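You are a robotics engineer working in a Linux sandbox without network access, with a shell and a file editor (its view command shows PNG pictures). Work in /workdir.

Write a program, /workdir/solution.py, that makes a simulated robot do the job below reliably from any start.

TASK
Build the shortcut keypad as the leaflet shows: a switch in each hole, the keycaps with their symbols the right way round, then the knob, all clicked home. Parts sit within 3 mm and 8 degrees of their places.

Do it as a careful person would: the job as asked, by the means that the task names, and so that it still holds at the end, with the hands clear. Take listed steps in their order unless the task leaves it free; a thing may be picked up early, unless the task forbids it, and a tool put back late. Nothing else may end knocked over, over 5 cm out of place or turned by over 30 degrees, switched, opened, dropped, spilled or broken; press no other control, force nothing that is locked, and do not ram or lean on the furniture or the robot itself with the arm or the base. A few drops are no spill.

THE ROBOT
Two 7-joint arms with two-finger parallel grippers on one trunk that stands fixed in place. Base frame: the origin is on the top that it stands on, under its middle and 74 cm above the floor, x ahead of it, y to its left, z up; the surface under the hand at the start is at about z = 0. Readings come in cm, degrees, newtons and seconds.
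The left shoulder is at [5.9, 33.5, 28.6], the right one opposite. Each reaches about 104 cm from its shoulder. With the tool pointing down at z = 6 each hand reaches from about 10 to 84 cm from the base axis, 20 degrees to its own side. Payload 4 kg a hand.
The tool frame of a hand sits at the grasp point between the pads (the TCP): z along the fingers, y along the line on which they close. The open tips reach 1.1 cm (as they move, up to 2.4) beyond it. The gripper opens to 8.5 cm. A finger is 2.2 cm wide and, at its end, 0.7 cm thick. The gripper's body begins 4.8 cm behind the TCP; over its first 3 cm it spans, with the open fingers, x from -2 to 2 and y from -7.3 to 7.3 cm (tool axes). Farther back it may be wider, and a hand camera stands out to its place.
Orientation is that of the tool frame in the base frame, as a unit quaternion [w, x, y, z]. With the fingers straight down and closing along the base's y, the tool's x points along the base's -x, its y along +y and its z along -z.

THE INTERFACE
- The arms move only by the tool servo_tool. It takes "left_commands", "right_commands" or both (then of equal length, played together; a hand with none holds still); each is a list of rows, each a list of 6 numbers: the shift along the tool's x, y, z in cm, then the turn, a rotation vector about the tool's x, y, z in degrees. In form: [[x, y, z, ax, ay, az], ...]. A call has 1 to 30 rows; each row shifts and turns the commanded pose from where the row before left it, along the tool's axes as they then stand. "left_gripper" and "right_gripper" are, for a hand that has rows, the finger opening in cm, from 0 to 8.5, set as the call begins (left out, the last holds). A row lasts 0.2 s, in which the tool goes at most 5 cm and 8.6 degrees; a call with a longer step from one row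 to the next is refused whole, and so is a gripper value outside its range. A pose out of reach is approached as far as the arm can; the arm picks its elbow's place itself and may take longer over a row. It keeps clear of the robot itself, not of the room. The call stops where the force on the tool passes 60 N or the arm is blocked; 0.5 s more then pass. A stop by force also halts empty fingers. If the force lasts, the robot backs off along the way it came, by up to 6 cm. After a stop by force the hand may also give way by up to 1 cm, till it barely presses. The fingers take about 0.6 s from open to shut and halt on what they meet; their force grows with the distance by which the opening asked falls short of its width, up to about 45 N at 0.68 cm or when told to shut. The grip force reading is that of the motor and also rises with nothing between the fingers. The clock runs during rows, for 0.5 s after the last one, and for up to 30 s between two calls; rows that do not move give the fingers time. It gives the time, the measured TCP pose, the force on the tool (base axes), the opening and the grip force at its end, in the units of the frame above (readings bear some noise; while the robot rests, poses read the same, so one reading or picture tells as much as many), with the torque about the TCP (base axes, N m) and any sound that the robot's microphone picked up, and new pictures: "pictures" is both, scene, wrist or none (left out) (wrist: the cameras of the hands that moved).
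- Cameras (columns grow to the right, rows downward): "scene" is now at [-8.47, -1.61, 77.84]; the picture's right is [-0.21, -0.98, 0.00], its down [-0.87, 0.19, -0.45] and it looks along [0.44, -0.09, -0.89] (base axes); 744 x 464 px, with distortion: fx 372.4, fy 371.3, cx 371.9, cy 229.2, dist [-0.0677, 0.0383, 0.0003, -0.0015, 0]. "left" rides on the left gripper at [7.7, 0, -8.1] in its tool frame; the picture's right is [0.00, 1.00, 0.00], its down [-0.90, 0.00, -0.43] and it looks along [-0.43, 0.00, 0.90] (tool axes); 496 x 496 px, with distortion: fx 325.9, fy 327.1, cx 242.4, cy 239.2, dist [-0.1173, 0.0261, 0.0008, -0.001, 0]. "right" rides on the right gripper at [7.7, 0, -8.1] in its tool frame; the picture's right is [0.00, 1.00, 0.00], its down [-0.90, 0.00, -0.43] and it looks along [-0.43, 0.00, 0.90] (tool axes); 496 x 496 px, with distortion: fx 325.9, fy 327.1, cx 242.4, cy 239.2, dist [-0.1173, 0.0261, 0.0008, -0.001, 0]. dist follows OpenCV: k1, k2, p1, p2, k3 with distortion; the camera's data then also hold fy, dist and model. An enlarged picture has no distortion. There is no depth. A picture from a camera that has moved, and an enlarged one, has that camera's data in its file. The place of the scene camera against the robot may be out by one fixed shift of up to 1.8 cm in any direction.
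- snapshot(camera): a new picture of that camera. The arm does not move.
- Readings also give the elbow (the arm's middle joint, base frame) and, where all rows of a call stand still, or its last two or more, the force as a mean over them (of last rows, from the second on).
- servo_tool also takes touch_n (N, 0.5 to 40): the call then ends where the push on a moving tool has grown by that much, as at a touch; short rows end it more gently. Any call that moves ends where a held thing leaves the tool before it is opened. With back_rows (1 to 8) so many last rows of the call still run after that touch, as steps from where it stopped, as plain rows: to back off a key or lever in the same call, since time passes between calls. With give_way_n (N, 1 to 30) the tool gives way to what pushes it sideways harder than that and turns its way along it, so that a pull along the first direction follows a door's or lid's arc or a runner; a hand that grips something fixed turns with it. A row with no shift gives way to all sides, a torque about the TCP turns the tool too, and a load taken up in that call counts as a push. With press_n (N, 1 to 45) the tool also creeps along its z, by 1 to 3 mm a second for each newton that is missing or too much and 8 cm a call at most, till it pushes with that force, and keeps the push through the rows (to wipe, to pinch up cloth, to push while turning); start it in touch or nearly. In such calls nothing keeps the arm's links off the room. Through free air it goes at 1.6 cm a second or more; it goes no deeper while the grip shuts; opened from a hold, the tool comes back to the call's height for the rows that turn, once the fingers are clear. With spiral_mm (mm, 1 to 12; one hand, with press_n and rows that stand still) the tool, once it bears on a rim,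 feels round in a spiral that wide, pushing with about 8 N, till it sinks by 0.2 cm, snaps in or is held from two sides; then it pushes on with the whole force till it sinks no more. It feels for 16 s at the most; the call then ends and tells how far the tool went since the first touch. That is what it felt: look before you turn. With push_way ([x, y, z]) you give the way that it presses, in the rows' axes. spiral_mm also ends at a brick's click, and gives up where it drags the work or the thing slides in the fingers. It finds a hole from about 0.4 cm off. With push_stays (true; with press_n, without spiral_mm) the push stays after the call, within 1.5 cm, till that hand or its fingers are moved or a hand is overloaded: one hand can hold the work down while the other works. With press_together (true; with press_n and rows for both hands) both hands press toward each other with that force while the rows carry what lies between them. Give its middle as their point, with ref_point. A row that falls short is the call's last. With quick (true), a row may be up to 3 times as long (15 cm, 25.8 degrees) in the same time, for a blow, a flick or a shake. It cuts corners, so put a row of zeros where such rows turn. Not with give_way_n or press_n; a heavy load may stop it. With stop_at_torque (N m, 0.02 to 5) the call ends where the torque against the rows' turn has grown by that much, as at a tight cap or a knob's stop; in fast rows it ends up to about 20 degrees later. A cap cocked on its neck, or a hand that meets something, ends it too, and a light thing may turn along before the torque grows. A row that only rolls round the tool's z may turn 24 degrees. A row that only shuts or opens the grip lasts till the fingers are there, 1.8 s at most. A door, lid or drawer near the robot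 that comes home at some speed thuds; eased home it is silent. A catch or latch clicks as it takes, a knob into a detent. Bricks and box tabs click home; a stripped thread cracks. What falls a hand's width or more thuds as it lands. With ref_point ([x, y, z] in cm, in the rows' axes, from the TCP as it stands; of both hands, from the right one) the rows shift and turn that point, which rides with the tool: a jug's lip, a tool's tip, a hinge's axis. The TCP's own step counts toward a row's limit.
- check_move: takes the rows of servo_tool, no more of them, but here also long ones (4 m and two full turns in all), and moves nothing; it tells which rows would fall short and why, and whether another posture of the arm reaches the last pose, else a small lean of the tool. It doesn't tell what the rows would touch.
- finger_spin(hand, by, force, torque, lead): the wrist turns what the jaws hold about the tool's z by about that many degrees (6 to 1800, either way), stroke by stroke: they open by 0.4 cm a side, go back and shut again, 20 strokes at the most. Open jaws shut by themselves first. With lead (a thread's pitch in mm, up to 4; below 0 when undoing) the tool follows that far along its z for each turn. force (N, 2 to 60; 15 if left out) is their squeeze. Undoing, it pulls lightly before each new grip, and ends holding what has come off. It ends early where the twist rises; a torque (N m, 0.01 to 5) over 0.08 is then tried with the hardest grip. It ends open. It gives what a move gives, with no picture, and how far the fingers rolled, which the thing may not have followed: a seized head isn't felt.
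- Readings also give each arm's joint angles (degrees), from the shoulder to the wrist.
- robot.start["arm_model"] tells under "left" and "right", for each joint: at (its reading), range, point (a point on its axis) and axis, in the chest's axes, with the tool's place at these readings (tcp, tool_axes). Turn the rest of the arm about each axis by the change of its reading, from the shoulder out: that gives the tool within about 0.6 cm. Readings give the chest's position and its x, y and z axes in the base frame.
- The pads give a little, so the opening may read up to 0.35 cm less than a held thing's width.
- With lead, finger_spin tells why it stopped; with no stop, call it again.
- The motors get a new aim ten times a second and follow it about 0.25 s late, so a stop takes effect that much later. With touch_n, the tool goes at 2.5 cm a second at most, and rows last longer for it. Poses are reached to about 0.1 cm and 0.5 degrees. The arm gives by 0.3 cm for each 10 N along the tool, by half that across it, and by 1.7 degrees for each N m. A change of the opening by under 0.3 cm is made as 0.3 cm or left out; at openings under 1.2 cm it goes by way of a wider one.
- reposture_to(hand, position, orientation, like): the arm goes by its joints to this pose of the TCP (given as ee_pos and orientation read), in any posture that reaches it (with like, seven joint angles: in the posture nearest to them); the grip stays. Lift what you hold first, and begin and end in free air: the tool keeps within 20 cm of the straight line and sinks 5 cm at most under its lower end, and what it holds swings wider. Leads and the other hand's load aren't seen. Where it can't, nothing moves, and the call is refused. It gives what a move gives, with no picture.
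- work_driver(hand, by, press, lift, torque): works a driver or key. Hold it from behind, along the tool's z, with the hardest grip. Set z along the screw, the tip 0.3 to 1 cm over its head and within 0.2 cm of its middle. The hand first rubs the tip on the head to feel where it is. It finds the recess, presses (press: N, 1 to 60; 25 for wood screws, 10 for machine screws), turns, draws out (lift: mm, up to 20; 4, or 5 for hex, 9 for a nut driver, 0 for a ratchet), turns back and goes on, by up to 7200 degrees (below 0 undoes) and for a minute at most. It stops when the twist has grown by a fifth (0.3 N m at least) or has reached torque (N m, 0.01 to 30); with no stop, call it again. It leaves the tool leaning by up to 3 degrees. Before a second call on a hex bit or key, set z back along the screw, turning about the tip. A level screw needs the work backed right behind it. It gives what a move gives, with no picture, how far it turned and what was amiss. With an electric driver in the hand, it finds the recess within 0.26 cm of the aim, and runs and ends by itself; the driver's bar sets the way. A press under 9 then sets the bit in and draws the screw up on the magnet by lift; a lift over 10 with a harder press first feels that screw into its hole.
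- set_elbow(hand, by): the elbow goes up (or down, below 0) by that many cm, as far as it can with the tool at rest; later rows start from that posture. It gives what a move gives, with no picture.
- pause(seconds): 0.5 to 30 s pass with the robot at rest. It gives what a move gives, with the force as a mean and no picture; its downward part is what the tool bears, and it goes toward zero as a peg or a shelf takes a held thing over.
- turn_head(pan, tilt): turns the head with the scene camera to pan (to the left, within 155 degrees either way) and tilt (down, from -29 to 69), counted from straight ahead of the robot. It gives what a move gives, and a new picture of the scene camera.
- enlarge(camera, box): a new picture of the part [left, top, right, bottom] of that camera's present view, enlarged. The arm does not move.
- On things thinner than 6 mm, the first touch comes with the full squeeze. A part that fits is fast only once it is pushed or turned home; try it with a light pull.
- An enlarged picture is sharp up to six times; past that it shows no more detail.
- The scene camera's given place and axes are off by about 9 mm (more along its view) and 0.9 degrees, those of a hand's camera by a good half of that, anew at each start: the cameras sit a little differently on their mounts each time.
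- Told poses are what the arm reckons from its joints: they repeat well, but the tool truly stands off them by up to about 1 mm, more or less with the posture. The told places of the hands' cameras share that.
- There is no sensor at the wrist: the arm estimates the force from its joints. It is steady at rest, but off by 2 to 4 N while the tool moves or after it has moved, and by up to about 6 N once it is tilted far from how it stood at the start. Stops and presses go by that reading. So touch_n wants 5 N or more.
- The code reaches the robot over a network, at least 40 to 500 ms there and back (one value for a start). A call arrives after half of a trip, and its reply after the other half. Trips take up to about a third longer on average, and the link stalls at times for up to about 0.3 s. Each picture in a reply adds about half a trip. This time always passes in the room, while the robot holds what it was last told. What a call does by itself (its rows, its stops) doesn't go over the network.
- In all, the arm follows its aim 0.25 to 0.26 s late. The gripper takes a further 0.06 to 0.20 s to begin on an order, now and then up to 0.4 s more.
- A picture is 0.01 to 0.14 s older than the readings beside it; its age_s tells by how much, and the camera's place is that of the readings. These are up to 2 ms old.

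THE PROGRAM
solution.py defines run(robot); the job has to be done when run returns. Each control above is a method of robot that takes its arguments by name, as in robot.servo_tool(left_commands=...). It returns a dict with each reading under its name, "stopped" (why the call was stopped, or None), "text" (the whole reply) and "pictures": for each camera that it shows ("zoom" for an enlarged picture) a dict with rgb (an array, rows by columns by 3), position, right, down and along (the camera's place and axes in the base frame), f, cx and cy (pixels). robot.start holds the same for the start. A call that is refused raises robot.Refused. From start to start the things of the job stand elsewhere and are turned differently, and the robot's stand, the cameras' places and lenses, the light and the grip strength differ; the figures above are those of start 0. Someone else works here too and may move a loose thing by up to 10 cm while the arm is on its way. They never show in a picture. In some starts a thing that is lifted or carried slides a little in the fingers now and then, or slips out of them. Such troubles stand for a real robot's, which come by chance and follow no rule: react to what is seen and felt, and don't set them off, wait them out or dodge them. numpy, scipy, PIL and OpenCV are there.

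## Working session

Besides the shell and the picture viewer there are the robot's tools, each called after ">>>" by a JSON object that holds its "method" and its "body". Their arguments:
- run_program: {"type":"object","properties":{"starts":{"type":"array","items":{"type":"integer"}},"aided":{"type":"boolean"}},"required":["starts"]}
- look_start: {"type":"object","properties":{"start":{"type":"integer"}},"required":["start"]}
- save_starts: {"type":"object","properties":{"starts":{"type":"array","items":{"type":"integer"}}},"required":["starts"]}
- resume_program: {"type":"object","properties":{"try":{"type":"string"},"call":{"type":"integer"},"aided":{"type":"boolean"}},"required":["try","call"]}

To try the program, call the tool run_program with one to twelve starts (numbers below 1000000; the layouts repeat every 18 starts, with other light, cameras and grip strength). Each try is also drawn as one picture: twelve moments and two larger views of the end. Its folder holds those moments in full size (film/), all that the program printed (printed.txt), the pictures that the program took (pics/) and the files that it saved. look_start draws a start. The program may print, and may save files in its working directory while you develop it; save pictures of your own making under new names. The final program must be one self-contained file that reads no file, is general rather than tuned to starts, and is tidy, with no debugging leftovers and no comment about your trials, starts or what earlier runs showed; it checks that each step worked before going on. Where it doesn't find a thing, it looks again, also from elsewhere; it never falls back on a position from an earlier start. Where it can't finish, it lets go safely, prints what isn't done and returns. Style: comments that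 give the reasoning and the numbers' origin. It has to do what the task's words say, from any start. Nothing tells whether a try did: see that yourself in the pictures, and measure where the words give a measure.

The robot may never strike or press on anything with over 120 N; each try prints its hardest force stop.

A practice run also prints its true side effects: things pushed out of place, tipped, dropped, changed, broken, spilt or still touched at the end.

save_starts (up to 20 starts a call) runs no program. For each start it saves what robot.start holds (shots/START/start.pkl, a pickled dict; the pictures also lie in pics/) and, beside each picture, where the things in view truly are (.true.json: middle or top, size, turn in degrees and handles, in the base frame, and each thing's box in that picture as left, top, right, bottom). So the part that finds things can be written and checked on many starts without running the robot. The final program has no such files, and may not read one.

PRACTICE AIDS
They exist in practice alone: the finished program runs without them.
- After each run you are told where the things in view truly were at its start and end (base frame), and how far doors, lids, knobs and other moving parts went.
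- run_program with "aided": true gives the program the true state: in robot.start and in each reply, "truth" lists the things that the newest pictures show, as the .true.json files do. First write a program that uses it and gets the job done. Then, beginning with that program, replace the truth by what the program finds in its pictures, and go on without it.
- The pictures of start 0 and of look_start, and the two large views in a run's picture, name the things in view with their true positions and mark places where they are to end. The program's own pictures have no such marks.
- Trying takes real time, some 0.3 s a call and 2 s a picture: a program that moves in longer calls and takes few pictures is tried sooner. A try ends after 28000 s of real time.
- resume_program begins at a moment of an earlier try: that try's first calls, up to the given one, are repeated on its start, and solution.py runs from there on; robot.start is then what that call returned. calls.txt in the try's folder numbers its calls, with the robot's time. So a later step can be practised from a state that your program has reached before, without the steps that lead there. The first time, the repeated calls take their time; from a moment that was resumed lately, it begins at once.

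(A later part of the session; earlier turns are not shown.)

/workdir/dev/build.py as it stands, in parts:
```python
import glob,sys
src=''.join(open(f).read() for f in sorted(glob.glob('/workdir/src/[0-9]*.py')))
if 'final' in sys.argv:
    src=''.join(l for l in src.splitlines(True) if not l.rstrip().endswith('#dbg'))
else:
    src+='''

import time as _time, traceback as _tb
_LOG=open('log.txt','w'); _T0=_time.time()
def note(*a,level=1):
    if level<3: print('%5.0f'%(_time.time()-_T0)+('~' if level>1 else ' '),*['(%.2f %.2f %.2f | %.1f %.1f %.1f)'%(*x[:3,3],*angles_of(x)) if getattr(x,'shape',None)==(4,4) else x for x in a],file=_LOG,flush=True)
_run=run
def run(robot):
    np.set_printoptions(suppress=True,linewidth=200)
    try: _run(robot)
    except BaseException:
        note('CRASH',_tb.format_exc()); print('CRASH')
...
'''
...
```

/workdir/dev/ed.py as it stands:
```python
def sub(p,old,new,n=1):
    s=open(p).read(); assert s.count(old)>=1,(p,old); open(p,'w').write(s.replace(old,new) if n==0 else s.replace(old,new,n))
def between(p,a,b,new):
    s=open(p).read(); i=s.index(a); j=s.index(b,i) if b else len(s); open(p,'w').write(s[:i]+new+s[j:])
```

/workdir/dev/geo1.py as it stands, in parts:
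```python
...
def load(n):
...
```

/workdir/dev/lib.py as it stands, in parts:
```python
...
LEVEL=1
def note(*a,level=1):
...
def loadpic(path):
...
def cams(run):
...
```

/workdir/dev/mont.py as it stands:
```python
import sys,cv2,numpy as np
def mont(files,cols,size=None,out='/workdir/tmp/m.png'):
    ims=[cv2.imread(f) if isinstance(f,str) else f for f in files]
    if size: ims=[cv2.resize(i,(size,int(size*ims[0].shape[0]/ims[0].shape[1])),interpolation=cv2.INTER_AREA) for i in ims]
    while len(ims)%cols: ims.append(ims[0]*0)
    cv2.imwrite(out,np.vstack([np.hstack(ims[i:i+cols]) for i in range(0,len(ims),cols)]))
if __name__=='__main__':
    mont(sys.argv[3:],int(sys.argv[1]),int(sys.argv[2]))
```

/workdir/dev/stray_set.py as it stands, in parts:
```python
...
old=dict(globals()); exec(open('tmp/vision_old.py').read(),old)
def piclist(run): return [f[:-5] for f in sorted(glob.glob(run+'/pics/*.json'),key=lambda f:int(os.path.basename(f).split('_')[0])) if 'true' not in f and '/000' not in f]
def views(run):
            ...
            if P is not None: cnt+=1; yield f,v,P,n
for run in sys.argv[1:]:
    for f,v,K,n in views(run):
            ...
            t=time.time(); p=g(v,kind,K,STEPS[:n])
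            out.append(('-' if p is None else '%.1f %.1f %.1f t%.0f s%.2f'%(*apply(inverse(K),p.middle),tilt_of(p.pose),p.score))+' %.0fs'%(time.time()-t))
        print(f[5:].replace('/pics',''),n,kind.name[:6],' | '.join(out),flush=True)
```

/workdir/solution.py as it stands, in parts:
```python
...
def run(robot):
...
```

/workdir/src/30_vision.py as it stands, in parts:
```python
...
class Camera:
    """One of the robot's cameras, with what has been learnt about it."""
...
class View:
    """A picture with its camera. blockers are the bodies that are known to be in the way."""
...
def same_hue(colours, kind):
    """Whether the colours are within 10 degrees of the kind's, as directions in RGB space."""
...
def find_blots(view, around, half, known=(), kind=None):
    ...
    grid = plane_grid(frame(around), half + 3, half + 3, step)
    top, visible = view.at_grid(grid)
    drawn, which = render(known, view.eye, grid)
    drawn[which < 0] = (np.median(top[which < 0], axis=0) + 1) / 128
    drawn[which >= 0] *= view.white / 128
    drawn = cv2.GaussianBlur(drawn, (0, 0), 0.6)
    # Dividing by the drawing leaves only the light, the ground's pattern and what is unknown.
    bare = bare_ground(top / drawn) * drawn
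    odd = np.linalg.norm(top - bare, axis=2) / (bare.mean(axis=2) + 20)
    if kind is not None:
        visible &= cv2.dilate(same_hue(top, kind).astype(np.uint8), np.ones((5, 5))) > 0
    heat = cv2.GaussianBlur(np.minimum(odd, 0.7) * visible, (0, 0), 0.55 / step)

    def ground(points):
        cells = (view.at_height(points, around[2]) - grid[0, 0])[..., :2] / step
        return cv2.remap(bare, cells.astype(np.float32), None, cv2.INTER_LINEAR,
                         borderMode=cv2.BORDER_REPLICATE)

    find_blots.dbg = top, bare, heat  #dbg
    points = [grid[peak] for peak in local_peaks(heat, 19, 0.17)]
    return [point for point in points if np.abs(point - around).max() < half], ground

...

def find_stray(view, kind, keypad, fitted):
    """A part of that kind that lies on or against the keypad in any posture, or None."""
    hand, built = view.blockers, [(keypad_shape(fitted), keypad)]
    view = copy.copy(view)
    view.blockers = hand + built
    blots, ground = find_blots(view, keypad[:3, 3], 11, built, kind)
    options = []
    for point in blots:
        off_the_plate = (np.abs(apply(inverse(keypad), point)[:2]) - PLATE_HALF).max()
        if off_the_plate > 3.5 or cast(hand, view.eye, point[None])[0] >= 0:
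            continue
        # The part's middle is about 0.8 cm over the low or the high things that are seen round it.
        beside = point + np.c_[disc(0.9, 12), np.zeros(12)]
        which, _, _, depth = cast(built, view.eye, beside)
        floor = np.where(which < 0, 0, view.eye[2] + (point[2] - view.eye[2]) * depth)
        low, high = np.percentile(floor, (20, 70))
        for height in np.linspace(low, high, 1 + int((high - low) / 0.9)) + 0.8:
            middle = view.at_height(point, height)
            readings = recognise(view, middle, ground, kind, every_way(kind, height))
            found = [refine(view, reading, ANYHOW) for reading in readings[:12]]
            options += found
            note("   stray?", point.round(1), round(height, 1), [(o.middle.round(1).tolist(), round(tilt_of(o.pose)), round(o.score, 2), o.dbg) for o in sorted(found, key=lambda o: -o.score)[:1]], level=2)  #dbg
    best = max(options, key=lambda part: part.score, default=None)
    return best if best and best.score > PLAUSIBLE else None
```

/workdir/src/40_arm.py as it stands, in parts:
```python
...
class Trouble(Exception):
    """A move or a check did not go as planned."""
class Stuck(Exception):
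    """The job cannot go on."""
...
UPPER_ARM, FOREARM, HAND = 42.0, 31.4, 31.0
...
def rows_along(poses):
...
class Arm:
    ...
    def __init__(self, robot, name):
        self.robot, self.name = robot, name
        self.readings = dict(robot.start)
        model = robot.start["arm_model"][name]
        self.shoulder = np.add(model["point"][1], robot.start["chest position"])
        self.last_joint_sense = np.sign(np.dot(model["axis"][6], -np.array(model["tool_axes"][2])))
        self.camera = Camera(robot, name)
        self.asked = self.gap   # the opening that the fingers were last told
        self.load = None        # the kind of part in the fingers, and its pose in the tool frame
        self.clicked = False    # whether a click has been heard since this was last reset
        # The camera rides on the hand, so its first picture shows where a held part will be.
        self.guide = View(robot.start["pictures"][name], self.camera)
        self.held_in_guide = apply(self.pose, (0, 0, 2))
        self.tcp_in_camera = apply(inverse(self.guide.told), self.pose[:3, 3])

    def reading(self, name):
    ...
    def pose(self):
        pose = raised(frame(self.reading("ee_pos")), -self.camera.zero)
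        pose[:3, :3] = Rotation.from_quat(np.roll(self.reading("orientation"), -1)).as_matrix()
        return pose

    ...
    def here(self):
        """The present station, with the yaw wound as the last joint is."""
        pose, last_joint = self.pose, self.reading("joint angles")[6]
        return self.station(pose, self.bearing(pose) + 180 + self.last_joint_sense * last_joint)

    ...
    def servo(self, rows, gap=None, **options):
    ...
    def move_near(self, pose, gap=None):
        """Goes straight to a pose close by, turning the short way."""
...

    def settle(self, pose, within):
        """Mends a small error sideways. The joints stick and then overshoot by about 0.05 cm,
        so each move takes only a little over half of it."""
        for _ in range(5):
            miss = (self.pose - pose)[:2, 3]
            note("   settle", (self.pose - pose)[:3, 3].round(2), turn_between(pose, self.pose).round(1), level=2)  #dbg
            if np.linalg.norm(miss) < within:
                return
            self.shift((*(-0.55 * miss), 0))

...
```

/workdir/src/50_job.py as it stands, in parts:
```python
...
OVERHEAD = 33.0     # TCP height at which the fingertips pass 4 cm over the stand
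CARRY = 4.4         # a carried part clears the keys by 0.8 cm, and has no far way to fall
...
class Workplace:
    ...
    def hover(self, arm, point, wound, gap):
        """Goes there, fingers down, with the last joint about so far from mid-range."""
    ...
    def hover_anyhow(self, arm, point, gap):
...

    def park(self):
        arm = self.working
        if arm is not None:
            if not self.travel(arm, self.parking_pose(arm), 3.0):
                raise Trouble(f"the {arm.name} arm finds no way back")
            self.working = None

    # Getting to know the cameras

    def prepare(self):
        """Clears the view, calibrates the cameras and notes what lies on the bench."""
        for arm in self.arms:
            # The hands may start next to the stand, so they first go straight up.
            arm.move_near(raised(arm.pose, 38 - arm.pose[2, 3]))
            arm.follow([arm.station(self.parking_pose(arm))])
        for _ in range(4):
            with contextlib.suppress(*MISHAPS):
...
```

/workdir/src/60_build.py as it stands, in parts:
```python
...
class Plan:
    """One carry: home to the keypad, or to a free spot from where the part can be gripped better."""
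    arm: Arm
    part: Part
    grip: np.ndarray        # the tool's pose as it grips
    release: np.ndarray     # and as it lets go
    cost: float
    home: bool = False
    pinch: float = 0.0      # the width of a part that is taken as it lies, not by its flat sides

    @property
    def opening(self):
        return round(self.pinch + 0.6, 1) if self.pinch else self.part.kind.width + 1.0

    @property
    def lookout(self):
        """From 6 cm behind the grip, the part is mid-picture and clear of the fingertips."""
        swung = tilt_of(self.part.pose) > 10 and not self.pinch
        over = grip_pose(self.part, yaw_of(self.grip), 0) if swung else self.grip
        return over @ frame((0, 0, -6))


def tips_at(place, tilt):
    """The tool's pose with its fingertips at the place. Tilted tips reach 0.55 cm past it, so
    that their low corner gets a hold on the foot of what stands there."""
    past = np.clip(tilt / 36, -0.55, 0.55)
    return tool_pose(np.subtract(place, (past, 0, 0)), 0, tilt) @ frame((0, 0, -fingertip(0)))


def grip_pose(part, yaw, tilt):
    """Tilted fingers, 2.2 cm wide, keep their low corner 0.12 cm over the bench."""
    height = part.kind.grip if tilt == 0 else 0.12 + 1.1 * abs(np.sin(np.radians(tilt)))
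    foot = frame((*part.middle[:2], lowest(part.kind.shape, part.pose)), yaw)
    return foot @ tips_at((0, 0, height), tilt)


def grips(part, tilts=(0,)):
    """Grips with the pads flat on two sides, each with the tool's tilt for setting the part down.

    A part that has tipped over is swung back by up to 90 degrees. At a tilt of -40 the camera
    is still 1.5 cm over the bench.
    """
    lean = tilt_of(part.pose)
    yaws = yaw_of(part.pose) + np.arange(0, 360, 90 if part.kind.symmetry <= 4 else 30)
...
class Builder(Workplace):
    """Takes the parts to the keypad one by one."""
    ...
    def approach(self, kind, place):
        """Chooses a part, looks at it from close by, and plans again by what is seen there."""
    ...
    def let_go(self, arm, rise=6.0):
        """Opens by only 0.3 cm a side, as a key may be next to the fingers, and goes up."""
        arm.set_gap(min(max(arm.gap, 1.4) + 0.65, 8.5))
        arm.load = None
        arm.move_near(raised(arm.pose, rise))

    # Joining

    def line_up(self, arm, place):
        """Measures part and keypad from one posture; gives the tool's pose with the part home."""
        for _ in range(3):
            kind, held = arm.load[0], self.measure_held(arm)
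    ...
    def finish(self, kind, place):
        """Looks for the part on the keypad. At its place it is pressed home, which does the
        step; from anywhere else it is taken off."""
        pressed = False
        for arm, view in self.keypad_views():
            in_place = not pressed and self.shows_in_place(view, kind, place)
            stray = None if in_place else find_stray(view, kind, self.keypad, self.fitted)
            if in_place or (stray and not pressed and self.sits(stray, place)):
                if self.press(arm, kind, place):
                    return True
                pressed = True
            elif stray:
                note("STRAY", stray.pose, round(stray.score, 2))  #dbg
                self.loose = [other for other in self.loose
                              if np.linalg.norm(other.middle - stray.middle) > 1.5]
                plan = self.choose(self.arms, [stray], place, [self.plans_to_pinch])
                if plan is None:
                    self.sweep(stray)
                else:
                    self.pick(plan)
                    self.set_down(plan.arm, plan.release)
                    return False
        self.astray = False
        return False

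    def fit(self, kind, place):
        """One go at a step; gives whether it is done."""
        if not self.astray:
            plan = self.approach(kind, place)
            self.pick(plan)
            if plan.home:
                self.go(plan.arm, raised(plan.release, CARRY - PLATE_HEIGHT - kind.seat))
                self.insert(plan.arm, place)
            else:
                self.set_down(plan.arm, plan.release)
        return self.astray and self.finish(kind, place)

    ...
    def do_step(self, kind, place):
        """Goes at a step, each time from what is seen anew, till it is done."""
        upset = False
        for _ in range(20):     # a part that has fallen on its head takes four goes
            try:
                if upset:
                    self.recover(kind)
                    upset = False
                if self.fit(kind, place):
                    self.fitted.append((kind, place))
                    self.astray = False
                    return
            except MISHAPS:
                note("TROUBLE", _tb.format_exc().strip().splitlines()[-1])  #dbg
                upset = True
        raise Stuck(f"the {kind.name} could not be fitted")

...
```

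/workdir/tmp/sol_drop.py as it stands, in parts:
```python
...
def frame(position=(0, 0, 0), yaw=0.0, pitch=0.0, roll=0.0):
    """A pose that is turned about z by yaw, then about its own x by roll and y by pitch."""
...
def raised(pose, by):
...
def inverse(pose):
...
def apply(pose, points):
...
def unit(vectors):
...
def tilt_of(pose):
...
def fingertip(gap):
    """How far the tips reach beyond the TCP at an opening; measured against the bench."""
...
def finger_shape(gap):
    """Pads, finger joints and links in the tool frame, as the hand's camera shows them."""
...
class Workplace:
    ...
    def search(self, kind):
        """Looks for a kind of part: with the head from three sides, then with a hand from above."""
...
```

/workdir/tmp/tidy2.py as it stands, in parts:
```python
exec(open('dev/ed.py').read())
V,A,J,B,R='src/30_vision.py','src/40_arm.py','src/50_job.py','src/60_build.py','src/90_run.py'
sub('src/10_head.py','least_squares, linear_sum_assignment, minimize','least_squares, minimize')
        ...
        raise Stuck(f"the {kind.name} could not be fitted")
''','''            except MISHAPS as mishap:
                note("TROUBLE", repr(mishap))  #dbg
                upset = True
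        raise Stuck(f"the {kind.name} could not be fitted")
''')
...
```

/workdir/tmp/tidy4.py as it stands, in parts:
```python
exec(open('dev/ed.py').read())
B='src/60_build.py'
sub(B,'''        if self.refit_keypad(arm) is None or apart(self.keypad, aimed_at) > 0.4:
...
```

View /workdir/tmp/f.png

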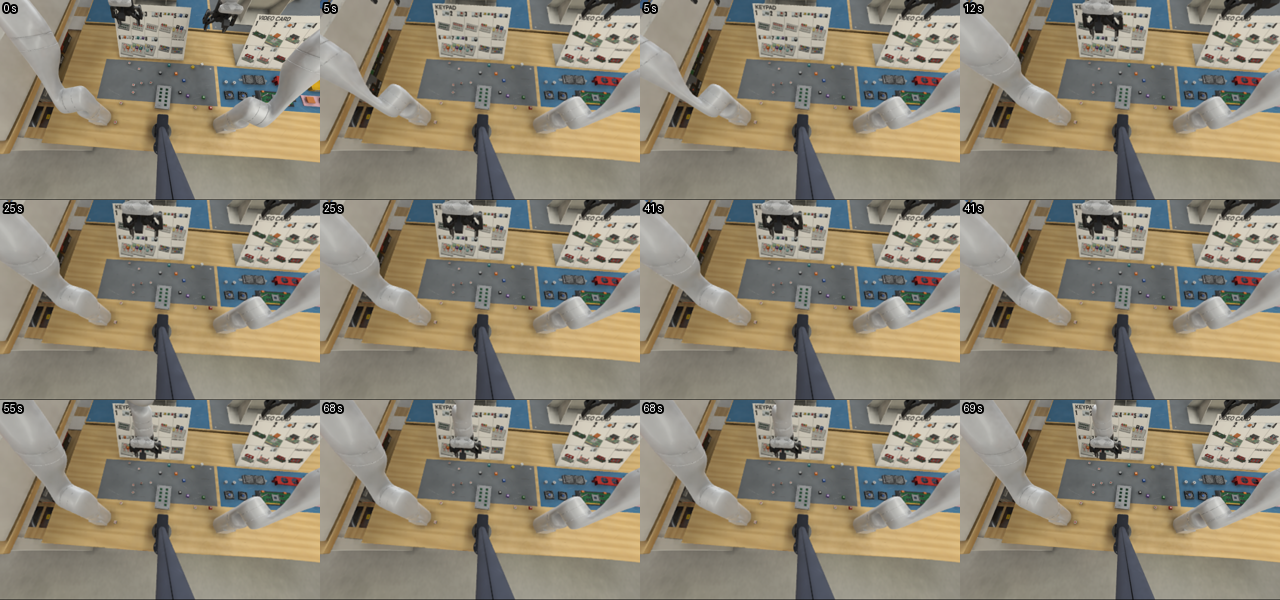

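```bash
cd /workdir && cp src/30_vision.py tmp/vision_old.py && cat > tmp/edit6.py <<'E'
exec(open('dev/ed.py').read())
V,A,J,B='src/30_vision.py','src/40_arm.py','src/50_job.py','src/60_build.py'
sub(V,'''    odd = np.linalg.norm(top - bare, axis=2) / (bare.mean(axis=2) + 20)
    if kind is not None:
        visible &= cv2.dilate(same_hue(top, kind).astype(np.uint8), np.ones((5, 5))) > 0
''','''    if kind is not None:
        other_hue = cv2.dilate(same_hue(top, kind).astype(np.uint8), np.ones((3, 3))) == 0
        bare[other_hue] = top[other_hue]
    odd = np.linalg.norm(top - bare, axis=2) / (bare.mean(axis=2) + 20)
''')
sub(A,'''        self.camera = Camera(robot, name)
        self.asked''','''        forearm = np.subtract(model["point"][5], model["point"][3])
        self.forearm_sense = np.sign(np.dot(model["axis"][4], forearm))
        self.camera = Camera(robot, name)
        self.asked''')
sub(A,'''    def settle(self, pose, within):
''','''    @property
    def wrist_is_flipped(self):
        """When a tilt has brought the hand in line with the forearm, the wrist can come back bent
        the other way, with the forearm rolled by half a turn to the end of its range."""
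        return abs(self.reading("joint angles")[4]) > 100

    def swing(self, axis, angle):
        """Turns the hand about an axis through the wrist; 4 degrees a row are 2.2 cm at the TCP."""
        start, wrist = self.pose, frame(apply(self.pose, (0, 0, -HAND)))
        poses = []
        for share in np.linspace(0, 1, int(abs(angle) / 4) + 2):
            turn = np.eye(4)
            turn[:3, :3] = Rotation.from_rotvec(unit(axis) * angle * share, degrees=True).as_matrix()
            poses.append(wrist @ turn @ inverse(wrist) @ start)
        rows = rows_along(poses)
        for done in range(0, len(rows), 30):
            if self.servo(rows[done:done + 30])["stopped"]:
                raise Trouble(f"the {self.name} wrist was stopped")
        note("   swung", self.pose, self.reading("joint angles"), self.reading("elbow"))  #dbg

    def unflip_wrist(self):
        """Bends the wrist through straight, rolls the forearm back and lets the hand down again."""
        def forearm():
            return apply(self.pose, (0, 0, -HAND)) - self.reading("elbow")

        try:
            self.swing(np.cross(self.pose[:3, 2], forearm()), 30 - self.reading("joint angles")[5])
            self.swing(forearm(), -self.forearm_sense * self.reading("joint angles")[4])
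        finally:
            self.swing(np.cross(self.pose[:3, 2], (0, 0, -1)), 180 - tilt_of(self.pose))

    def settle(self, pose, within):
''')
sub(J,'''    # Getting to know the cameras
''','''    def mend_posture(self):
        """Undoes a flipped wrist, between the arms and higher than the stand."""
        arm = self.working
        if arm is not None and arm.wrist_is_flipped:
            note("FLIPPED", arm.name, arm.reading("joint angles"))  #dbg
            place = 32, np.sign(arm.shoulder[1]) * 12, OVERHEAD
            if self.hover_anyhow(arm, place, 3.0) and arm.reading("joint angles")[5] < 0:
                arm.unflip_wrist()

    # Getting to know the cameras
''')
sub(B,'''        if not self.astray:
            plan = self.approach(kind, place)
''','''        if not self.astray:
            self.mend_posture()
            plan = self.approach(kind, place)
''')
sub(B,'''        arm.load = None
        arm.move_near(raised(arm.pose, rise))
''','''        arm.load = None
        try:
            arm.move_near(raised(arm.pose, rise))
        except Trouble:
            # Next to the mast the arm may not get that high. It is enough to clear the keys.
            if arm.pose[2, 3] - fingertip(0) < CARRY - 0.3:
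                raise
''')
E
python tmp/edit6.py && cat > dev/inject_flip.py <<'E'

# practice only: flips the wrist before some steps
_do=Builder.do_step
def _flipping(self,kind,place):
    n=len(self.fitted)
    if n==6: raise Stuck('enough')
    if n in (1,2,3,4):
        arm=self.arms[n%2]; self.hover(arm,(34,np.sign(arm.shoulder[1])*10,34),(-130,130)[n>2],3.0)
        q=arm.reading('joint angles'); f=list(q); f[4]=(170,-170)[(n//2)%2]; f[5]=-q[5]; f[6]=q[6]-180*np.sign(q[6])
        try: arm.readings.update(self.robot.reposture_to(hand=arm.name,position=arm.reading('ee_pos'),orientation=arm.reading('orientation'),like=f))
        except self.robot.Refused as e: note('INJECT refused',e)
        note('INJECT flip',arm.name,arm.reading('joint angles'))
        self.hover(arm,raised(self.keypad,10)[:3,3],100,3.0)
    _do(self,kind,place)
Builder.do_step=_flipping
E
python dev/build.py flip && sed -i 's/^exec(open(.dev\/lib.py.).read()); LEVEL=0$/exec(open("dev\/lib.py").read()); LEVEL=0/' dev/stray_set.py && cat > tmp/p9c.py <<'E'
exec(open('dev/lib.py').read()); LEVEL=0
run='runs/028_start9'; C=cams(run)
for f,K,n,tool in pickle.load(open('tmp/p9.pkl','rb'))[1:6]:
    v=View(loadpic(f),C['left']); kind=STEPS[n][0]; v.blockers=[(finger_shape(3.0),tool)]
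    p=find_stray(v,kind,K,STEPS[:n]); print(f[-10:],None if p is None else (apply(inverse(K),p.middle).round(1),round(tilt_of(p.pose)),round(p.score,2),p.dbg))
E
python tmp/p9c.py
```

```text
/1960_left (array([-0.1,  0.1,  1. ]), 94, 0.81, (0.45, 1.0, [0.97]))
/1965_left (array([-0.2,  0.1,  1. ]), 101, 0.74, (0.34, 0.89, [0.98]))
/1971_left None
/1978_left None
/1985_left None
```

>>> {"method": "run_program", "body": {"starts": [11,5], "aided": true}}

```text
start 11: the program ran to its end; ended at 561 s after 361 calls; force stops 0; side effects: none; picture: runs/030_start11/film.png
truly, at the start (base frame, cm): shortcut keypad middle [20.1, 0.2, 1.5], turned 178.0 degrees; key mechanism middle [15.2, -18.5, 0.8], turned -106.0 degrees; key mechanism middle [3.6, 25.4, 0.8], turned -87.0 degrees; key mechanism middle [29.0, 8.2, 0.8], turned -104.0 degrees; key mechanism middle [26.7, 18.5, 0.8], turned -6.0 degrees; key mechanism middle [21.8, 18.1, 0.8], turned -42.0 degrees; key mechanism middle [14.8, 24.1, 0.8], turned -24.0 degrees; key mechanism middle [42.1, 23.2, 0.8], turned -102.0 degrees; key mechanism middle [38.2, 16.5, 0.8], turned 175.0 degrees; key mechanism middle [28.2, 13.9, 0.8], turned 77.0 degrees; red keycap middle [15.6, -27.4, 0.6], turned -89.0 degrees; green keycap middle [21.9, -23.7, 0.6], turned -7.0 degrees; yellow keycap middle [42.5, -17.7, 0.6], turned -49.0 degrees; black keycap middle [23.9, -9.6, 0.6], turned -82.0 degrees; blue keycap middle [32.2, -11.9, 0.6], turned 15.0 degrees; white keycap middle [45.1, -23.8, 0.6], turned 120.0 degrees
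truly, at the end (base frame, cm): shortcut keypad middle [20.1, 0.2, 1.5], turned 177.0 degrees; key mechanism middle [25.0, 1.7, 1.9], turned -93.0 degrees; key mechanism middle [3.6, 25.4, 0.8], turned -87.0 degrees; key mechanism middle [22.4, -1.6, 1.9], turned -92.0 degrees; key mechanism middle [17.6, -1.4, 1.9], turned -3.0 degrees; key mechanism middle [21.8, 18.1, 0.8], turned -42.0 degrees; key mechanism middle [14.8, 24.1, 0.8], turned -24.0 degrees; key mechanism middle [15.2, -1.3, 1.9], turned 178.0 degrees; key mechanism middle [24.8, -1.7, 1.9], turned 178.0 degrees; key mechanism middle [20.0, -1.5, 1.9], turned 87.0 degrees; red keycap middle [15.6, -27.4, 0.6], turned -89.0 degrees; green keycap middle [21.9, -23.7, 0.6], turned -7.0 degrees; yellow keycap middle [42.5, -17.7, 0.6], turned -49.0 degrees; black keycap middle [23.9, -9.6, 0.6], turned -82.0 degrees; blue keycap middle [32.2, -11.9, 0.6], turned 15.0 degrees; white keycap middle [45.1, -23.8, 0.6], turned 120.0 degrees
Stopped because enough. Not fitted: switch 7, switch 8, switch 9, red keycap, green keycap, yellow keycap, black keycap, blue keycap, white keycap, orange keycap, purple keycap, teal keycap, knob.

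start 5: the program ran to its end; ended at 669 s after 376 calls; force stops 0; side effects: none; picture: runs/030_start5/film.png
truly, at the start (base frame, cm): shortcut keypad middle [41.5, -1.3, 1.5], turned 15.0 degrees; key mechanism middle [27.5, -16.3, 0.8], turned -114.0 degrees; key mechanism middle [21.1, -1.7, 0.8], turned 11.0 degrees; key mechanism middle [39.3, 15.3, 0.8], turned -151.0 degrees; key mechanism middle [26.6, -1.3, 0.8], turned 130.0 degrees; key mechanism middle [43.0, -11.4, 0.8], turned 39.0 degrees; key mechanism middle [23.5, 9.5, 0.8], turned -100.0 degrees; key mechanism middle [39.6, 10.0, 0.8], turned -5.0 degrees; key mechanism middle [24.0, -12.0, 0.8], turned -24.0 degrees; key mechanism middle [48.4, -15.0, 0.8], turned 69.0 degrees; red keycap middle [68.1, -7.6, 0.6], turned -77.0 degrees; green keycap middle [72.3, -3.1, 0.6], turned 30.0 degrees; yellow keycap middle [62.2, 5.4, 0.6], turned 179.0 degrees; black keycap middle [44.5, -18.0, 0.6], turned 111.0 degrees; blue keycap middle [56.7, -13.5, 0.6], turned 18.0 degrees; white keycap middle [78.2, -5.8, 0.6], turned 76.0 degrees
truly, at the end (base frame, cm): shortcut keypad middle [41.2, -1.7, 1.5], turned 14.0 degrees; key mechanism middle [27.5, -16.3, 0.8], turned -114.0 degrees; key mechanism middle [38.5, -0.7, 1.9], turned 14.0 degrees; key mechanism middle [39.3, 15.3, 0.8], turned -151.0 degrees; key mechanism middle [45.5, 1.1, 1.9], turned 104.0 degrees; key mechanism middle [43.1, 0.5, 1.9], turned 14.0 degrees; key mechanism middle [40.8, -0.1, 1.9], turned -76.0 degrees; key mechanism middle [36.2, -1.2, 1.9], turned 14.0 degrees; key mechanism middle [24.0, -12.0, 0.8], turned -24.0 degrees; key mechanism middle [37.0, -4.5, 1.9], turned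 104.0 degrees; red keycap middle [68.1, -7.6, 0.6], turned -77.0 degrees; green keycap middle [72.3, -3.1, 0.6], turned 30.0 degrees; yellow keycap middle [62.2, 5.4, 0.6], turned 179.0 degrees; black keycap middle [44.5, -18.0, 0.6], turned 111.0 degrees; blue keycap middle [56.7, -13.5, 0.6], turned 18.0 degrees; white keycap middle [78.2, -5.8, 0.6], turned 76.0 degrees
Stopped because enough. Not fitted: switch 7, switch 8, switch 9, red keycap, green keycap, yellow keycap, black keycap, blue keycap, white keycap, orange keycap, purple keycap, teal keycap, knob.
```

```bash
cd /workdir; for r in runs/030_*; do echo $r; grep -E "INJECT|FLIPPED|swung|TROUBLE|STOP|CRASH|missed by" $r/log.txt | cut -c1-175; done
```

```text
runs/030_start11
  182  INJECT refused it found no way there; nothing moved
  182  INJECT flip right [68.5, 7.3, 34.3, 93.5, -4.4, 80.5, -124.2]
  243  INJECT flip left [16.0, 8.9, -27.8, 91.8, -175.7, -80.5, -54.0]
  247  FLIPPED left [27.3, 35.1, -56.0, 117.9, -140.2, -48.1, 39.7]
  256     swung (48.75 -11.92 74.41 | 119.8 -69.6 14.6) [-2.3, 6.8, -46.0, 97.2, -157.1, 33.2, 145.8] [10.48, 33.9, 70.4]
  261     swung (46.04 -5.32 42.41 | -18.8 142.9 -28.2) [6.7, 5.8, -35.6, 96.9, -6.8, 33.7, 152.7] [10.0, 33.21, 70.5]
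  263     swung (31.94 11.75 33.27 | -9.3 180.0 -0.2) [8.2, 5.5, -33.8, 97.0, 2.9, 78.4, 146.9] [9.7, 33.11, 70.49]
  329  INJECT flip right [11.9, 9.2, -32.7, 91.9, -174.8, -80.1, -55.2]
  331  FLIPPED right [11.9, 9.2, -32.7, 91.9, -174.8, -80.1, -55.2]
  342     swung (45.84 13.53 74.86 | -110.6 -68.0 -20.1) [-15.8, 10.3, -63.9, 97.0, -150.6, 34.1, 137.4] [12.4, -35.8, 70.09]
  347     swung (43.40 7.26 42.52 | 13.5 150.1 36.4) [-2.8, 7.0, -46.7, 96.8, -13.1, 34.9, 149.5] [10.6, -34.0, 70.4]
  349     swung (31.91 -11.84 33.11 | 3.2 180.0 0.3) [0.5, 6.1, -42.2, 97.3, 4.0, 78.0, 139.8] [9.99, -33.71, 70.53]
  405  INJECT flip left [76.6, 8.1, 44.2, 93.5, 173.9, -80.8, 57.8]
  406  FLIPPED left [76.6, 8.1, 44.2, 93.5, 173.9, -80.8, 57.8]
  418     swung (57.27 -3.59 73.79 | 150.7 -71.5 -7.5) [64.1, 3.7, 27.5, 98.6, 169.9, 30.5, -163.4] [7.8, 30.6, 70.59]
  427     swung (50.20 -2.11 42.96 | -50.0 134.3 12.8) [55.1, 3.8, 17.8, 98.3, -2.1, 31.0, -161.1] [8.2, 30.9, 70.59]
  429     swung (32.27 11.76 32.97 | -55.5 179.7 0.2) [53.8, 3.6, 16.2, 98.6, -0.9, 77.6, -162.0] [8.1, 31.11, 70.61]
runs/030_start5
  204  INJECT flip right [70.8, 7.1, 36.5, 93.6, 175.4, -80.3, 56.0]
  208  FLIPPED right [62.1, 37.3, 31.9, 96.7, 156.3, -53.1, -59.0]
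  216     swung (59.00 -0.57 74.64 | -163.2 -69.5 15.5) [90.9, 4.2, 56.6, 98.9, 157.1, 32.8, -143.3] [6.79, -29.29, 70.5]
  222     swung (50.42 0.32 42.11 | 65.1 142.8 -27.5) [82.4, 3.9, 47.5, 99.1, -2.3, 33.3, -140.2] [7.2, -29.77, 70.5]
  225     swung (32.21 -12.03 33.08 | 74.7 180.0 0.0) [84.6, 3.8, 50.2, 99.2, -3.1, 78.4, -139.2] [7.1, -29.8, 70.48]
  283  INJECT flip left [12.7, 9.3, -31.4, 91.6, -175.1, -80.6, -54.9]
  289  FLIPPED left [29.5, 38.8, -23.1, 92.1, -161.8, -52.7, 64.8]
  297     swung (47.55 -12.74 74.48 | 115.4 -68.8 17.7) [-8.1, 8.1, -53.3, 97.1, -153.6, 34.0, 140.5] [11.29, 34.59, 70.32]
  304     swung (44.89 -5.95 41.89 | -14.8 147.4 -32.4) [3.3, 6.5, -39.5, 97.0, -9.6, 34.7, 149.8] [10.38, 33.41, 70.4]
  306     swung (32.29 11.85 32.94 | -5.0 179.6 -0.2) [5.5, 5.9, -36.6, 97.4, 3.6, 77.6, 142.5] [9.99, 33.3, 70.5]
  376  INJECT flip right [14.0, 9.0, -29.8, 91.6, -175.7, -80.7, -54.4]
  378  FLIPPED right [14.0, 9.0, -29.8, 91.6, -175.7, -80.7, -54.4]
  389     swung (44.42 13.58 75.69 | -106.4 -66.3 -22.7) [-22.1, 12.1, -72.3, 96.9, -148.3, 34.3, 134.2] [13.2, -37.02, 69.91]
  395     swung (41.89 8.13 42.86 | 11.4 153.3 40.5) [-9.2, 7.3, -53.6, 97.6, -17.8, 34.8, 150.3] [10.59, -34.61, 70.39]
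  397     swung (31.70 -12.20 32.94 | 1.1 179.7 0.1) [-4.0, 5.9, -47.0, 97.9, 4.5, 77.8, 137.4] [9.81, -33.99, 70.49]
  460     move missed by [-0.63 -0.26 -0.57 -0.12 -0.75  0.49] [-0.5, -2.0, -0.8]
  491  INJECT flip left [71.3, 7.1, 36.5, 93.9, 176.0, -80.0, 55.4]
  493  FLIPPED left [71.3, 7.1, 36.5, 93.9, 176.0, -80.0, 55.4]
  505     swung (56.71 -3.85 73.60 | 149.1 -71.8 -6.2) [61.5, 3.1, 24.4, 99.1, 171.1, 30.3, -165.8] [7.7, 30.99, 70.6]
  513     swung (49.92 -1.81 43.06 | -48.3 133.7 11.4) [53.6, 3.2, 16.0, 98.8, -1.4, 30.9, -163.8] [7.91, 31.29, 70.61]
  515     swung (31.96 12.20 33.04 | -53.6 -179.7 -0.2) [52.0, 3.3, 14.6, 98.7, -0.9, 78.3, -163.7] [8.01, 31.32, 70.59]
```

```bash
cd /workdir && export OMP_NUM_THREADS=1 OPENBLAS_NUM_THREADS=1 && (python dev/stray_set.py runs/028_start9 runs/028_start11 runs/025_start15 runs/024_start15 > tmp/a.txt 2>tmp/a.err & python dev/stray_set.py runs/028_start2 runs/028_start8 runs/025_start10 runs/024_start2 > tmp/b.txt 2>tmp/b.err & wait); tail -n2 tmp/a.err tmp/b.err; wc -l tmp/a.txt tmp/b.txt
```

```text
Still running in the background as job /tmp/bash_jobs.1000/5287bb1e5105 (pid 4391).
```

```bash
cd /workdir && tail -n2 tmp/a.err tmp/b.err; python - <<'E'
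import re
L=open('tmp/a.txt').read().splitlines()+open('tmp/b.txt').read().splitlines()
same=none=0
for l in L:
    a,b=l.split(' | '); f=lambda s:re.search(r'(-?[\d.]+) (-?[\d.]+) (-?[\d.]+) t(\d+) s([\d.]+)',s)
    A,B=f(a),f(b)
    if not A and not B: none+=1
    elif A and B and max(abs(float(A[i])-float(B[i])) for i in (1,2,3))<0.45 and abs(int(A[4])-int(B[4]))<15 and abs(float(A[5])-float(B[5]))<0.08: same+=1
    else: print(l)
print(len(L),same,none)
E
```

```text
==> tmp/a.err <==

==> tmp/b.err <==
028_start9/1298_left 12 black  10.8 -4.3 -1.1 t9 s0.58 7s | - 8s
028_start9/1590_left 13 blue k 3.6 -4.1 -0.8 t81 s0.85 10s | 4.1 -3.9 0.9 t94 s0.89 10s
028_start9/1958_left 16 purple - 1s | -0.1 0.1 1.0 t94 s0.80 2s
028_start9/1960_left 16 purple - 1s | -0.1 0.1 1.0 t94 s0.81 2s
028_start9/1965_left 16 purple - 1s | -0.2 0.1 1.0 t101 s0.74 2s
025_start15/806_right 16 purple - 2s | -3.6 -0.1 1.7 t52 s0.80 2s
025_start15/813_right 16 purple - 3s | -3.6 -0.1 2.0 t51 s0.73 2s
024_start15/1492_right 16 purple -0.4 0.1 1.0 t93 s0.77 2s | -0.4 0.1 1.0 t93 s0.86 2s
024_start15/1496_right 16 purple - 1s | -0.4 0.0 1.1 t92 s0.77 2s
024_start15/1500_right 16 purple - 1s | -0.4 -0.1 1.2 t112 s0.59 2s
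024_start15/1509_right 16 purple - 1s | -0.5 0.1 0.9 t88 s0.79 2s
028_start2/1087_right 10 green  4.3 -0.8 0.8 t160 s0.66 4s | 4.1 -0.6 1.0 t158 s0.79 4s
028_start2/1089_right 10 green  4.3 -0.7 0.8 t160 s0.67 5s | 3.9 -0.8 1.0 t144 s0.79 5s
028_start8/374_left 4 switch -6.3 -0.7 0.7 t1 s0.83 5s | -6.0 -0.6 0.2 t5 s0.73 6s
028_start8/376_left 4 switch -6.3 -0.7 0.8 t1 s0.83 6s | -6.0 -0.6 0.1 t4 s0.75 5s
025_start10/878_right 16 purple - 2s | -3.6 -0.1 0.8 t95 s0.66 2s
025_start10/887_right 16 purple - 2s | -3.4 -0.1 0.9 t99 s0.80 2s
025_start10/1036_right 16 purple - 2s | -4.0 0.0 0.8 t97 s0.60 2s
025_start10/1056_right 16 purple - 3s | -3.6 0.1 0.9 t81 s0.71 2s
025_start10/1065_right 16 purple -3.0 -0.1 0.9 t94 s0.64 2s | -3.4 -0.1 0.9 t96 s0.83 2s
025_start10/1467_right 17 teal k -10.9 1.1 -0.8 t95 s0.92 4s | - 0s
309 87 201
```

```bash
cd /workdir && cat > tmp/edit7.py <<'E'
exec(open('dev/ed.py').read())
V='src/30_vision.py'
sub(V,'''        other_hue = cv2.dilate(same_hue(top, kind).astype(np.uint8), np.ones((3, 3))) == 0
        bare[other_hue] = top[other_hue]
''','''        # A symbol or a stem, up to 1 cm wide, counts with the hue round it.
        hued = cv2.dilate(same_hue(top, kind).astype(np.uint8), np.ones((11, 11)))
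        other_hue = cv2.erode(hued, np.ones((9, 9))) == 0
        bare[other_hue] = top[other_hue]
''')
E
python tmp/edit7.py; cp tmp/a.txt tmp/a1.txt; cp tmp/b.txt tmp/b1.txt; cat > tmp/reset.py <<'E'
exec(open('dev/lib.py').read()); LEVEL=0
src=open('dev/stray_set.py').read(); exec(src[src.index('def piclist'):src.index('for run in')])
prev={l.split()[0]:l for l in open('tmp/a1.txt').read().splitlines()+open('tmp/b1.txt').read().splitlines()}
for run in sys.argv[1:]:
    for f,v,K,n in views(run):
        l=prev.get(f[5:].replace('/pics',''))
        if l is None or (' s0' not in l and n!=16): continue
        p=find_stray(v,STEPS[n][0],K,STEPS[:n])
        print(l,'|','-' if p is None else '%.1f %.1f %.1f t%.0f s%.2f'%(*apply(inverse(K),p.middle),tilt_of(p.pose),p.score),flush=True)
E
export OMP_NUM_THREADS=1 OPENBLAS_NUM_THREADS=1; (python tmp/reset.py runs/028_start9 runs/028_start11 runs/025_start15 runs/024_start15 > tmp/a.txt 2>tmp/a.err & python tmp/reset.py runs/028_start2 runs/028_start8 runs/025_start10 runs/024_start2 > tmp/b.txt 2>tmp/b.err & wait); cat > tmp/cmp.py <<'E'
import re
L=open('tmp/a.txt').read().splitlines()+open('tmp/b.txt').read().splitlines()
f=lambda s:re.search(r'(-?[\d.]+) (-?[\d.]+) (-?[\d.]+) t(\d+) s([\d.]+)',s)
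def eq(A,B): return (not A and not B) or (A and B and max(abs(float(A[i])-float(B[i])) for i in (1,2,3))<0.45 and abs(int(A[4])-int(B[4]))<15 and abs(float(A[5])-float(B[5]))<0.08)
for l in L:
    A,B,C=map(f,l.split(' | '))
    if not eq(B,C): print(l)
print(len(L),[sum(bool(f(l.split(' | ')[i])) for l in L) for i in range(3)])
E
python tmp/cmp.py
```

```text
028_start9/1305_left 12 black  -4.5 0.1 0.9 t96 s0.74 8s | -4.5 0.1 0.8 t95 s0.74 7s | 10.6 -4.3 -0.8 t1 s0.69
025_start15/799_right 16 purple - 2s | - 1s | -3.6 -0.1 2.1 t51 s0.73
028_start8/374_left 4 switch -6.3 -0.7 0.7 t1 s0.83 5s | -6.0 -0.6 0.2 t5 s0.73 6s | -6.3 -0.7 0.7 t1 s0.83
028_start8/376_left 4 switch -6.3 -0.7 0.8 t1 s0.83 6s | -6.0 -0.6 0.1 t4 s0.75 5s | -6.3 -0.7 0.8 t1 s0.83
121 [96, 106, 107]
```

```bash
cd /workdir && grep -E "028_start9/(12|13)" tmp/a.txt; awk '/=== step 12/{p=1} /=== step 13/{p=0} p' runs/028_start9/log.txt | grep -E "INJECT|TROUBLE|STRAY|swept|plan [lr]|gripped" | cut -c1-140; python dev/mont.py 2 400 runs/028_start9/pics/1298_left.png runs/028_start9/pics/1305_left.png
```

```text
028_start9/1218_left 11 yellow 5.8 3.7 0.9 t2 s0.87 5s | 5.8 3.7 0.9 t1 s0.91 5s | 5.8 3.7 0.9 t1 s0.91
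028_start9/1220_left 11 yellow 5.8 3.7 0.8 t1 s0.89 5s | 5.8 3.7 0.8 t1 s0.92 5s | 5.8 3.7 0.8 t1 s0.92
028_start9/1298_left 12 black  10.8 -4.3 -1.1 t9 s0.58 7s | - 8s | -
028_start9/1305_left 12 black  -4.5 0.1 0.9 t96 s0.74 8s | -4.5 0.1 0.8 t95 s0.74 7s | 10.6 -4.3 -0.8 t1 s0.69
028_start9/1358_right 12 black  -4.5 0.1 0.8 t95 s0.75 7s | -4.5 -0.1 0.8 t85 s0.74 6s | -4.5 0.1 0.8 t95 s0.75
 1772  plan left black keycap (17.01 -20.33 0.00 | 61.1 0.0 -0.0) grip (17.01 -20.33 2.42 | 151.1 180.0 0.0) to (24.66 -4.84 4.69 | 132.8 -1
 1776  plan left black keycap (17.11 -20.31 0.00 | 60.9 -0.0 0.0) grip (17.11 -20.31 2.42 | 150.9 180.0 0.0) to (24.66 -4.84 4.69 | 132.8 -1
 1782    gripped (17.07 -20.34 2.47 | 150.8 -180.0 0.1) 1.8 20.0 [0.3, -2.4, 0.1]
 1788  INJECT drop black keycap [-4.7  0.6  0. ] [-1.1  1.1]
 1791  TROUBLE <run_path>.Trouble: injected
 1834  STRAY (25.88 -15.05 0.15 | 37.9 0.3 -1.5) 0.68
 1843  plan left black keycap (25.88 -15.05 0.15 | 37.9 0.3 -1.5) grip (25.88 -15.05 2.52 | -135.0 180.0 0.0) to (24.63 7.73 2.40 | -137.2 1
 1853    gripped (25.87 -15.01 2.51 | -135.4 -180.0 0.0) 1.8 21.1 [0.1, -3.8, 0.2]
 2041  TROUBLE <run_path>.Trouble: the black keycap is not to be found
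 2074  STRAY (19.26 -0.46 2.55 | -136.4 95.7 -1.2) 0.74
 2086  plan left black keycap (19.26 -0.46 2.55 | -136.4 95.7 -1.2) grip (18.39 -1.33 5.13 | -135.0 180.0 0.0) to (36.19 -13.68 3.53 | -137.
 2093    gripped (18.35 -1.32 5.05 | -135.2 -179.9 0.1) 1.8 18.2 [-0.2, -1.4, 2.6]
 2107  plan left black keycap (37.04 -12.87 0.97 | -138.2 95.3 0.2) grip (35.64 -14.12 2.50 | -138.2 -130.0 0.0) to (31.79 2.82 1.96 | -137.
 2111  plan left black keycap (36.99 -12.91 0.94 | -137.7 95.3 0.4) grip (35.61 -14.17 2.46 | -137.6 -130.0 0.0) to (31.79 2.82 1.96 | -137.
 2122    gripped (35.64 -14.16 2.46 | -137.6 -129.8 0.1) 1.8 19.3 [1.7, -4.0, -1.4]
 2141  plan left black keycap (30.63 1.65 0.00 | 48.1 0.0 0.0) grip (30.63 1.65 2.42 | 138.1 180.0 0.0) to (24.65 -4.86 4.67 | 132.8 -180.0 
 2146  plan left black keycap (30.63 1.64 0.00 | 48.5 -0.0 0.0) grip (30.63 1.64 2.42 | 138.5 180.0 0.0) to (24.65 -4.86 4.67 | 132.8 -180.0
 2151    gripped (30.69 1.70 2.48 | 138.3 179.7 0.1) 1.8 20.0 [1.2, -2.4, 1.4]
```

View /workdir/tmp/m.png

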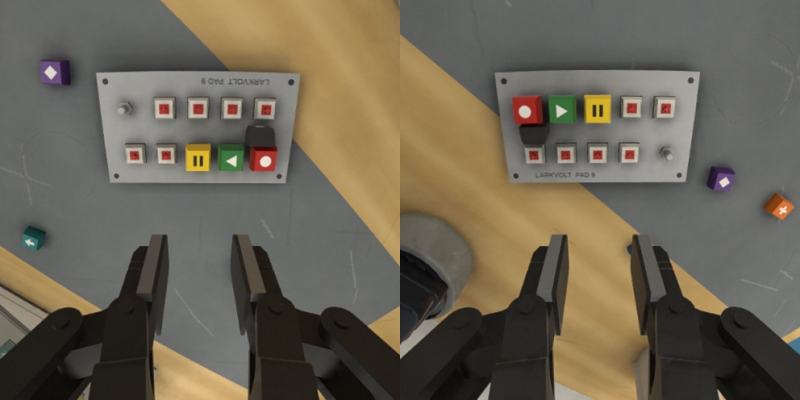

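```bash
cd /workdir && cat > tmp/edit8.py <<'E'
exec(open('dev/ed.py').read())
V,B='src/30_vision.py','src/60_build.py'
sub(V,'''def find_stray(view, kind, keypad, fitted):
    """A part of that kind that lies on or against the keypad in any posture, or None."""
''','''def find_stray(view, kind, keypad, fitted, loose=()):
    """A part of that kind that lies on or against the keypad in any posture, or None.

    Loose parts that are known to be of other kinds are not taken for it.
    """
''')
sub(V,'''    best = max(options, key=lambda part: part.score, default=None)
    return best if''','''    others = [part.middle for part in loose if part.kind not in (None, kind)]
    options = [part for part in options
               if all(np.linalg.norm(part.middle - other) > 1.3 for other in others)]
    best = max(options, key=lambda part: part.score, default=None)
    return best if''')
sub(B,'''find_stray(view, kind, self.keypad, self.fitted)''','''find_stray(view, kind, self.keypad, self.fitted, self.loose)''')
E
python tmp/edit8.py && python dev/build.py final && awk 'length>102{print FNR": "length}' solution.py; grep -n -i -E "note\(|dbg|\bstarts?\b.*[0-9]|trial|earlier|open\(|truth|print\(" solution.py | grep -v -E "misses\(|trial\[|nudge\(trial|placed\(trial|def .*trial" | cut -c1-150; wc -l solution.py; python tmp/p9c.py; python - <<'E'
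import tokenize,io
s=open('/workdir/solution.py').read()
c=[t.string for t in tokenize.generate_tokens(io.StringIO(s).readline) if t.type==tokenize.COMMENT and '----' not in t.string]
print(len(c)); print('\n'.join(x for x in c if any(w in x.lower() for w in ('was ','were ','found','run','tried','seen','showed'))))
E
```

```text
152:        count = int(np.linalg.norm(end - start) / spacing + 0.5)
155:        directions.append(np.tile(unit(end - start), (len(at), 1)))
275:def leaflet_print():
478:    trial = (pixels + (view.project(places) - view.project(pose[:3, 3]))[:, None]).astype(np.float32)
479:    slope_x, slope_y = (cv2.remap(slope, trial, None, cv2.INTER_NEAREST) for slope in slopes)
648:        return np.concatenate([trial / spread] + [
672:    sheet = leaflet_print()
697:    for _, start in sorted(tries, reverse=True)[:8]:
698:        simplex = np.vstack([start, start + np.diag([1.0, 1.0, 3.0])])
820:        starts = np.round(32 + np.outer(range(-4, 5), step)).astype(int)
821:        line = np.stack([padded[y:y + top.shape[0], x:x + top.shape[1]] for x, y in starts], axis=-1)
959:    return [nudge(start + change * share) for share in np.linspace(0, 1, count + 1)]
1060:            poses += glide(start, goal, 40, 90)[1:]
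1104:            legs = int((np.abs(goal - start)[3:5] / (70, 20)).max()) + 1
1105:            for station in np.linspace(start, goal, legs + 1)[1:]:
1120:        start, wrist = self.pose, frame(apply(self.pose, (0, 0, -HAND)))
1248:        low = max(min(start[2], goal[2]), CARRY + 2.6)
1254:            poses = [pose for leg in zip([start, *way], way) for pose in glide(*leg, 3, 15)[1:]]
1976:            start, stop = (tool_pose((along, 0, 1.4 + fingertip(0)), turn)
1978:            over = raised(self.keypad @ start, 3)
1983:                arm.settle(self.keypad @ start, 0.04)
2081:        print(f"Stopped because {trouble}. Not fitted: {', '.join(left)}.")
2083 solution.py
/1960_left (array([-0.1,  0.1,  1. ]), 94, 0.81, (0.45, 1.0, [0.97]))
/1965_left (array([-0.2,  0.1,  1. ]), 101, 0.74, (0.34, 0.89, [0.98]))
/1971_left None
/1978_left None
/1985_left None
101
# Sizes were measured in enlarged pictures from several sides, to about 0.01 cm. Colours are
# Edges are found to a pixel, and the shapes are known to 0.02 cm.
# anywhere, and from which no other reading is tried. Marks and shadows score under 0.5.
# The part's middle is about 0.8 cm over the low or the high things that are seen round it.
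# the opening that the fingers were last told
# whether a click has been heard since this was last reset
# the doubt about a pose seen by a camera that is not calibrated
# those that were no parts when nothing had been touched yet
# Silence means that it had clicked as it was put in, if it was this part that was pressed.
```

```bash
cd /workdir && cat > tmp/edit9.py <<'E'
exec(open('dev/ed.py').read())
B='src/60_build.py'
sub(B,'''            except MISHAPS:
                note("TROUBLE", _tb.format_exc().strip().splitlines()[-1])  #dbg
''','''            except MISHAPS as mishap:
                note("TROUBLE", _tb.format_exc().strip().splitlines()[-1])  #dbg
                print(f"The {kind.name} needs another go: {mishap}.")
''')
E
python tmp/edit9.py && python dev/build.py final && cp solution.py tmp/final_1.py && rm -rf tmp/src_final_1 && cp -r src tmp/src_final_1 && sed -n '/    def do_step/,$p' solution.py
```

```text
    def do_step(self, kind, place):
        """Goes at a step, each time from what is seen anew, till it is done."""
        upset = False
        for _ in range(20):     # a part that has fallen on its head takes four goes
            try:
                if upset:
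                    self.recover(kind)
                    upset = False
                if self.fit(kind, place):
                    self.fitted.append((kind, place))
                    self.astray = False
                    return
            except MISHAPS as mishap:
                print(f"The {kind.name} needs another go: {mishap}.")
                upset = True
        raise Stuck(f"the {kind.name} could not be fitted")

    def build(self):
        self.prepare()
        for kind, place in STEPS:
            self.do_step(kind, place)

    def withdraw(self):
        """Leaves the hands empty and clear, whatever state the job is in."""
        arm = self.working
        if arm is None:
            return
        if arm.load and arm.holding:
            with contextlib.suppress(Stuck, *MISHAPS):
                self.put_aside(arm)
        with contextlib.suppress(Trouble):
            if arm.load and arm.holding:
                arm.sink(7, briskly=arm.pose[2, 3])
            self.let_go(arm)
        with contextlib.suppress(Trouble):
            self.park()


def run(robot):
    builder = Builder(robot)
    try:
        builder.build()
    except (Stuck, robot.Refused, *MISHAPS) as trouble:
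        left = [f"{kind.name} {number}" if kind is SWITCH else kind.name
                for number, (kind, _) in enumerate(STEPS, 1) if number > len(builder.fitted)]
        print(f"Stopped because {trouble}. Not fitted: {', '.join(left)}.")
    finally:
        builder.withdraw()
```

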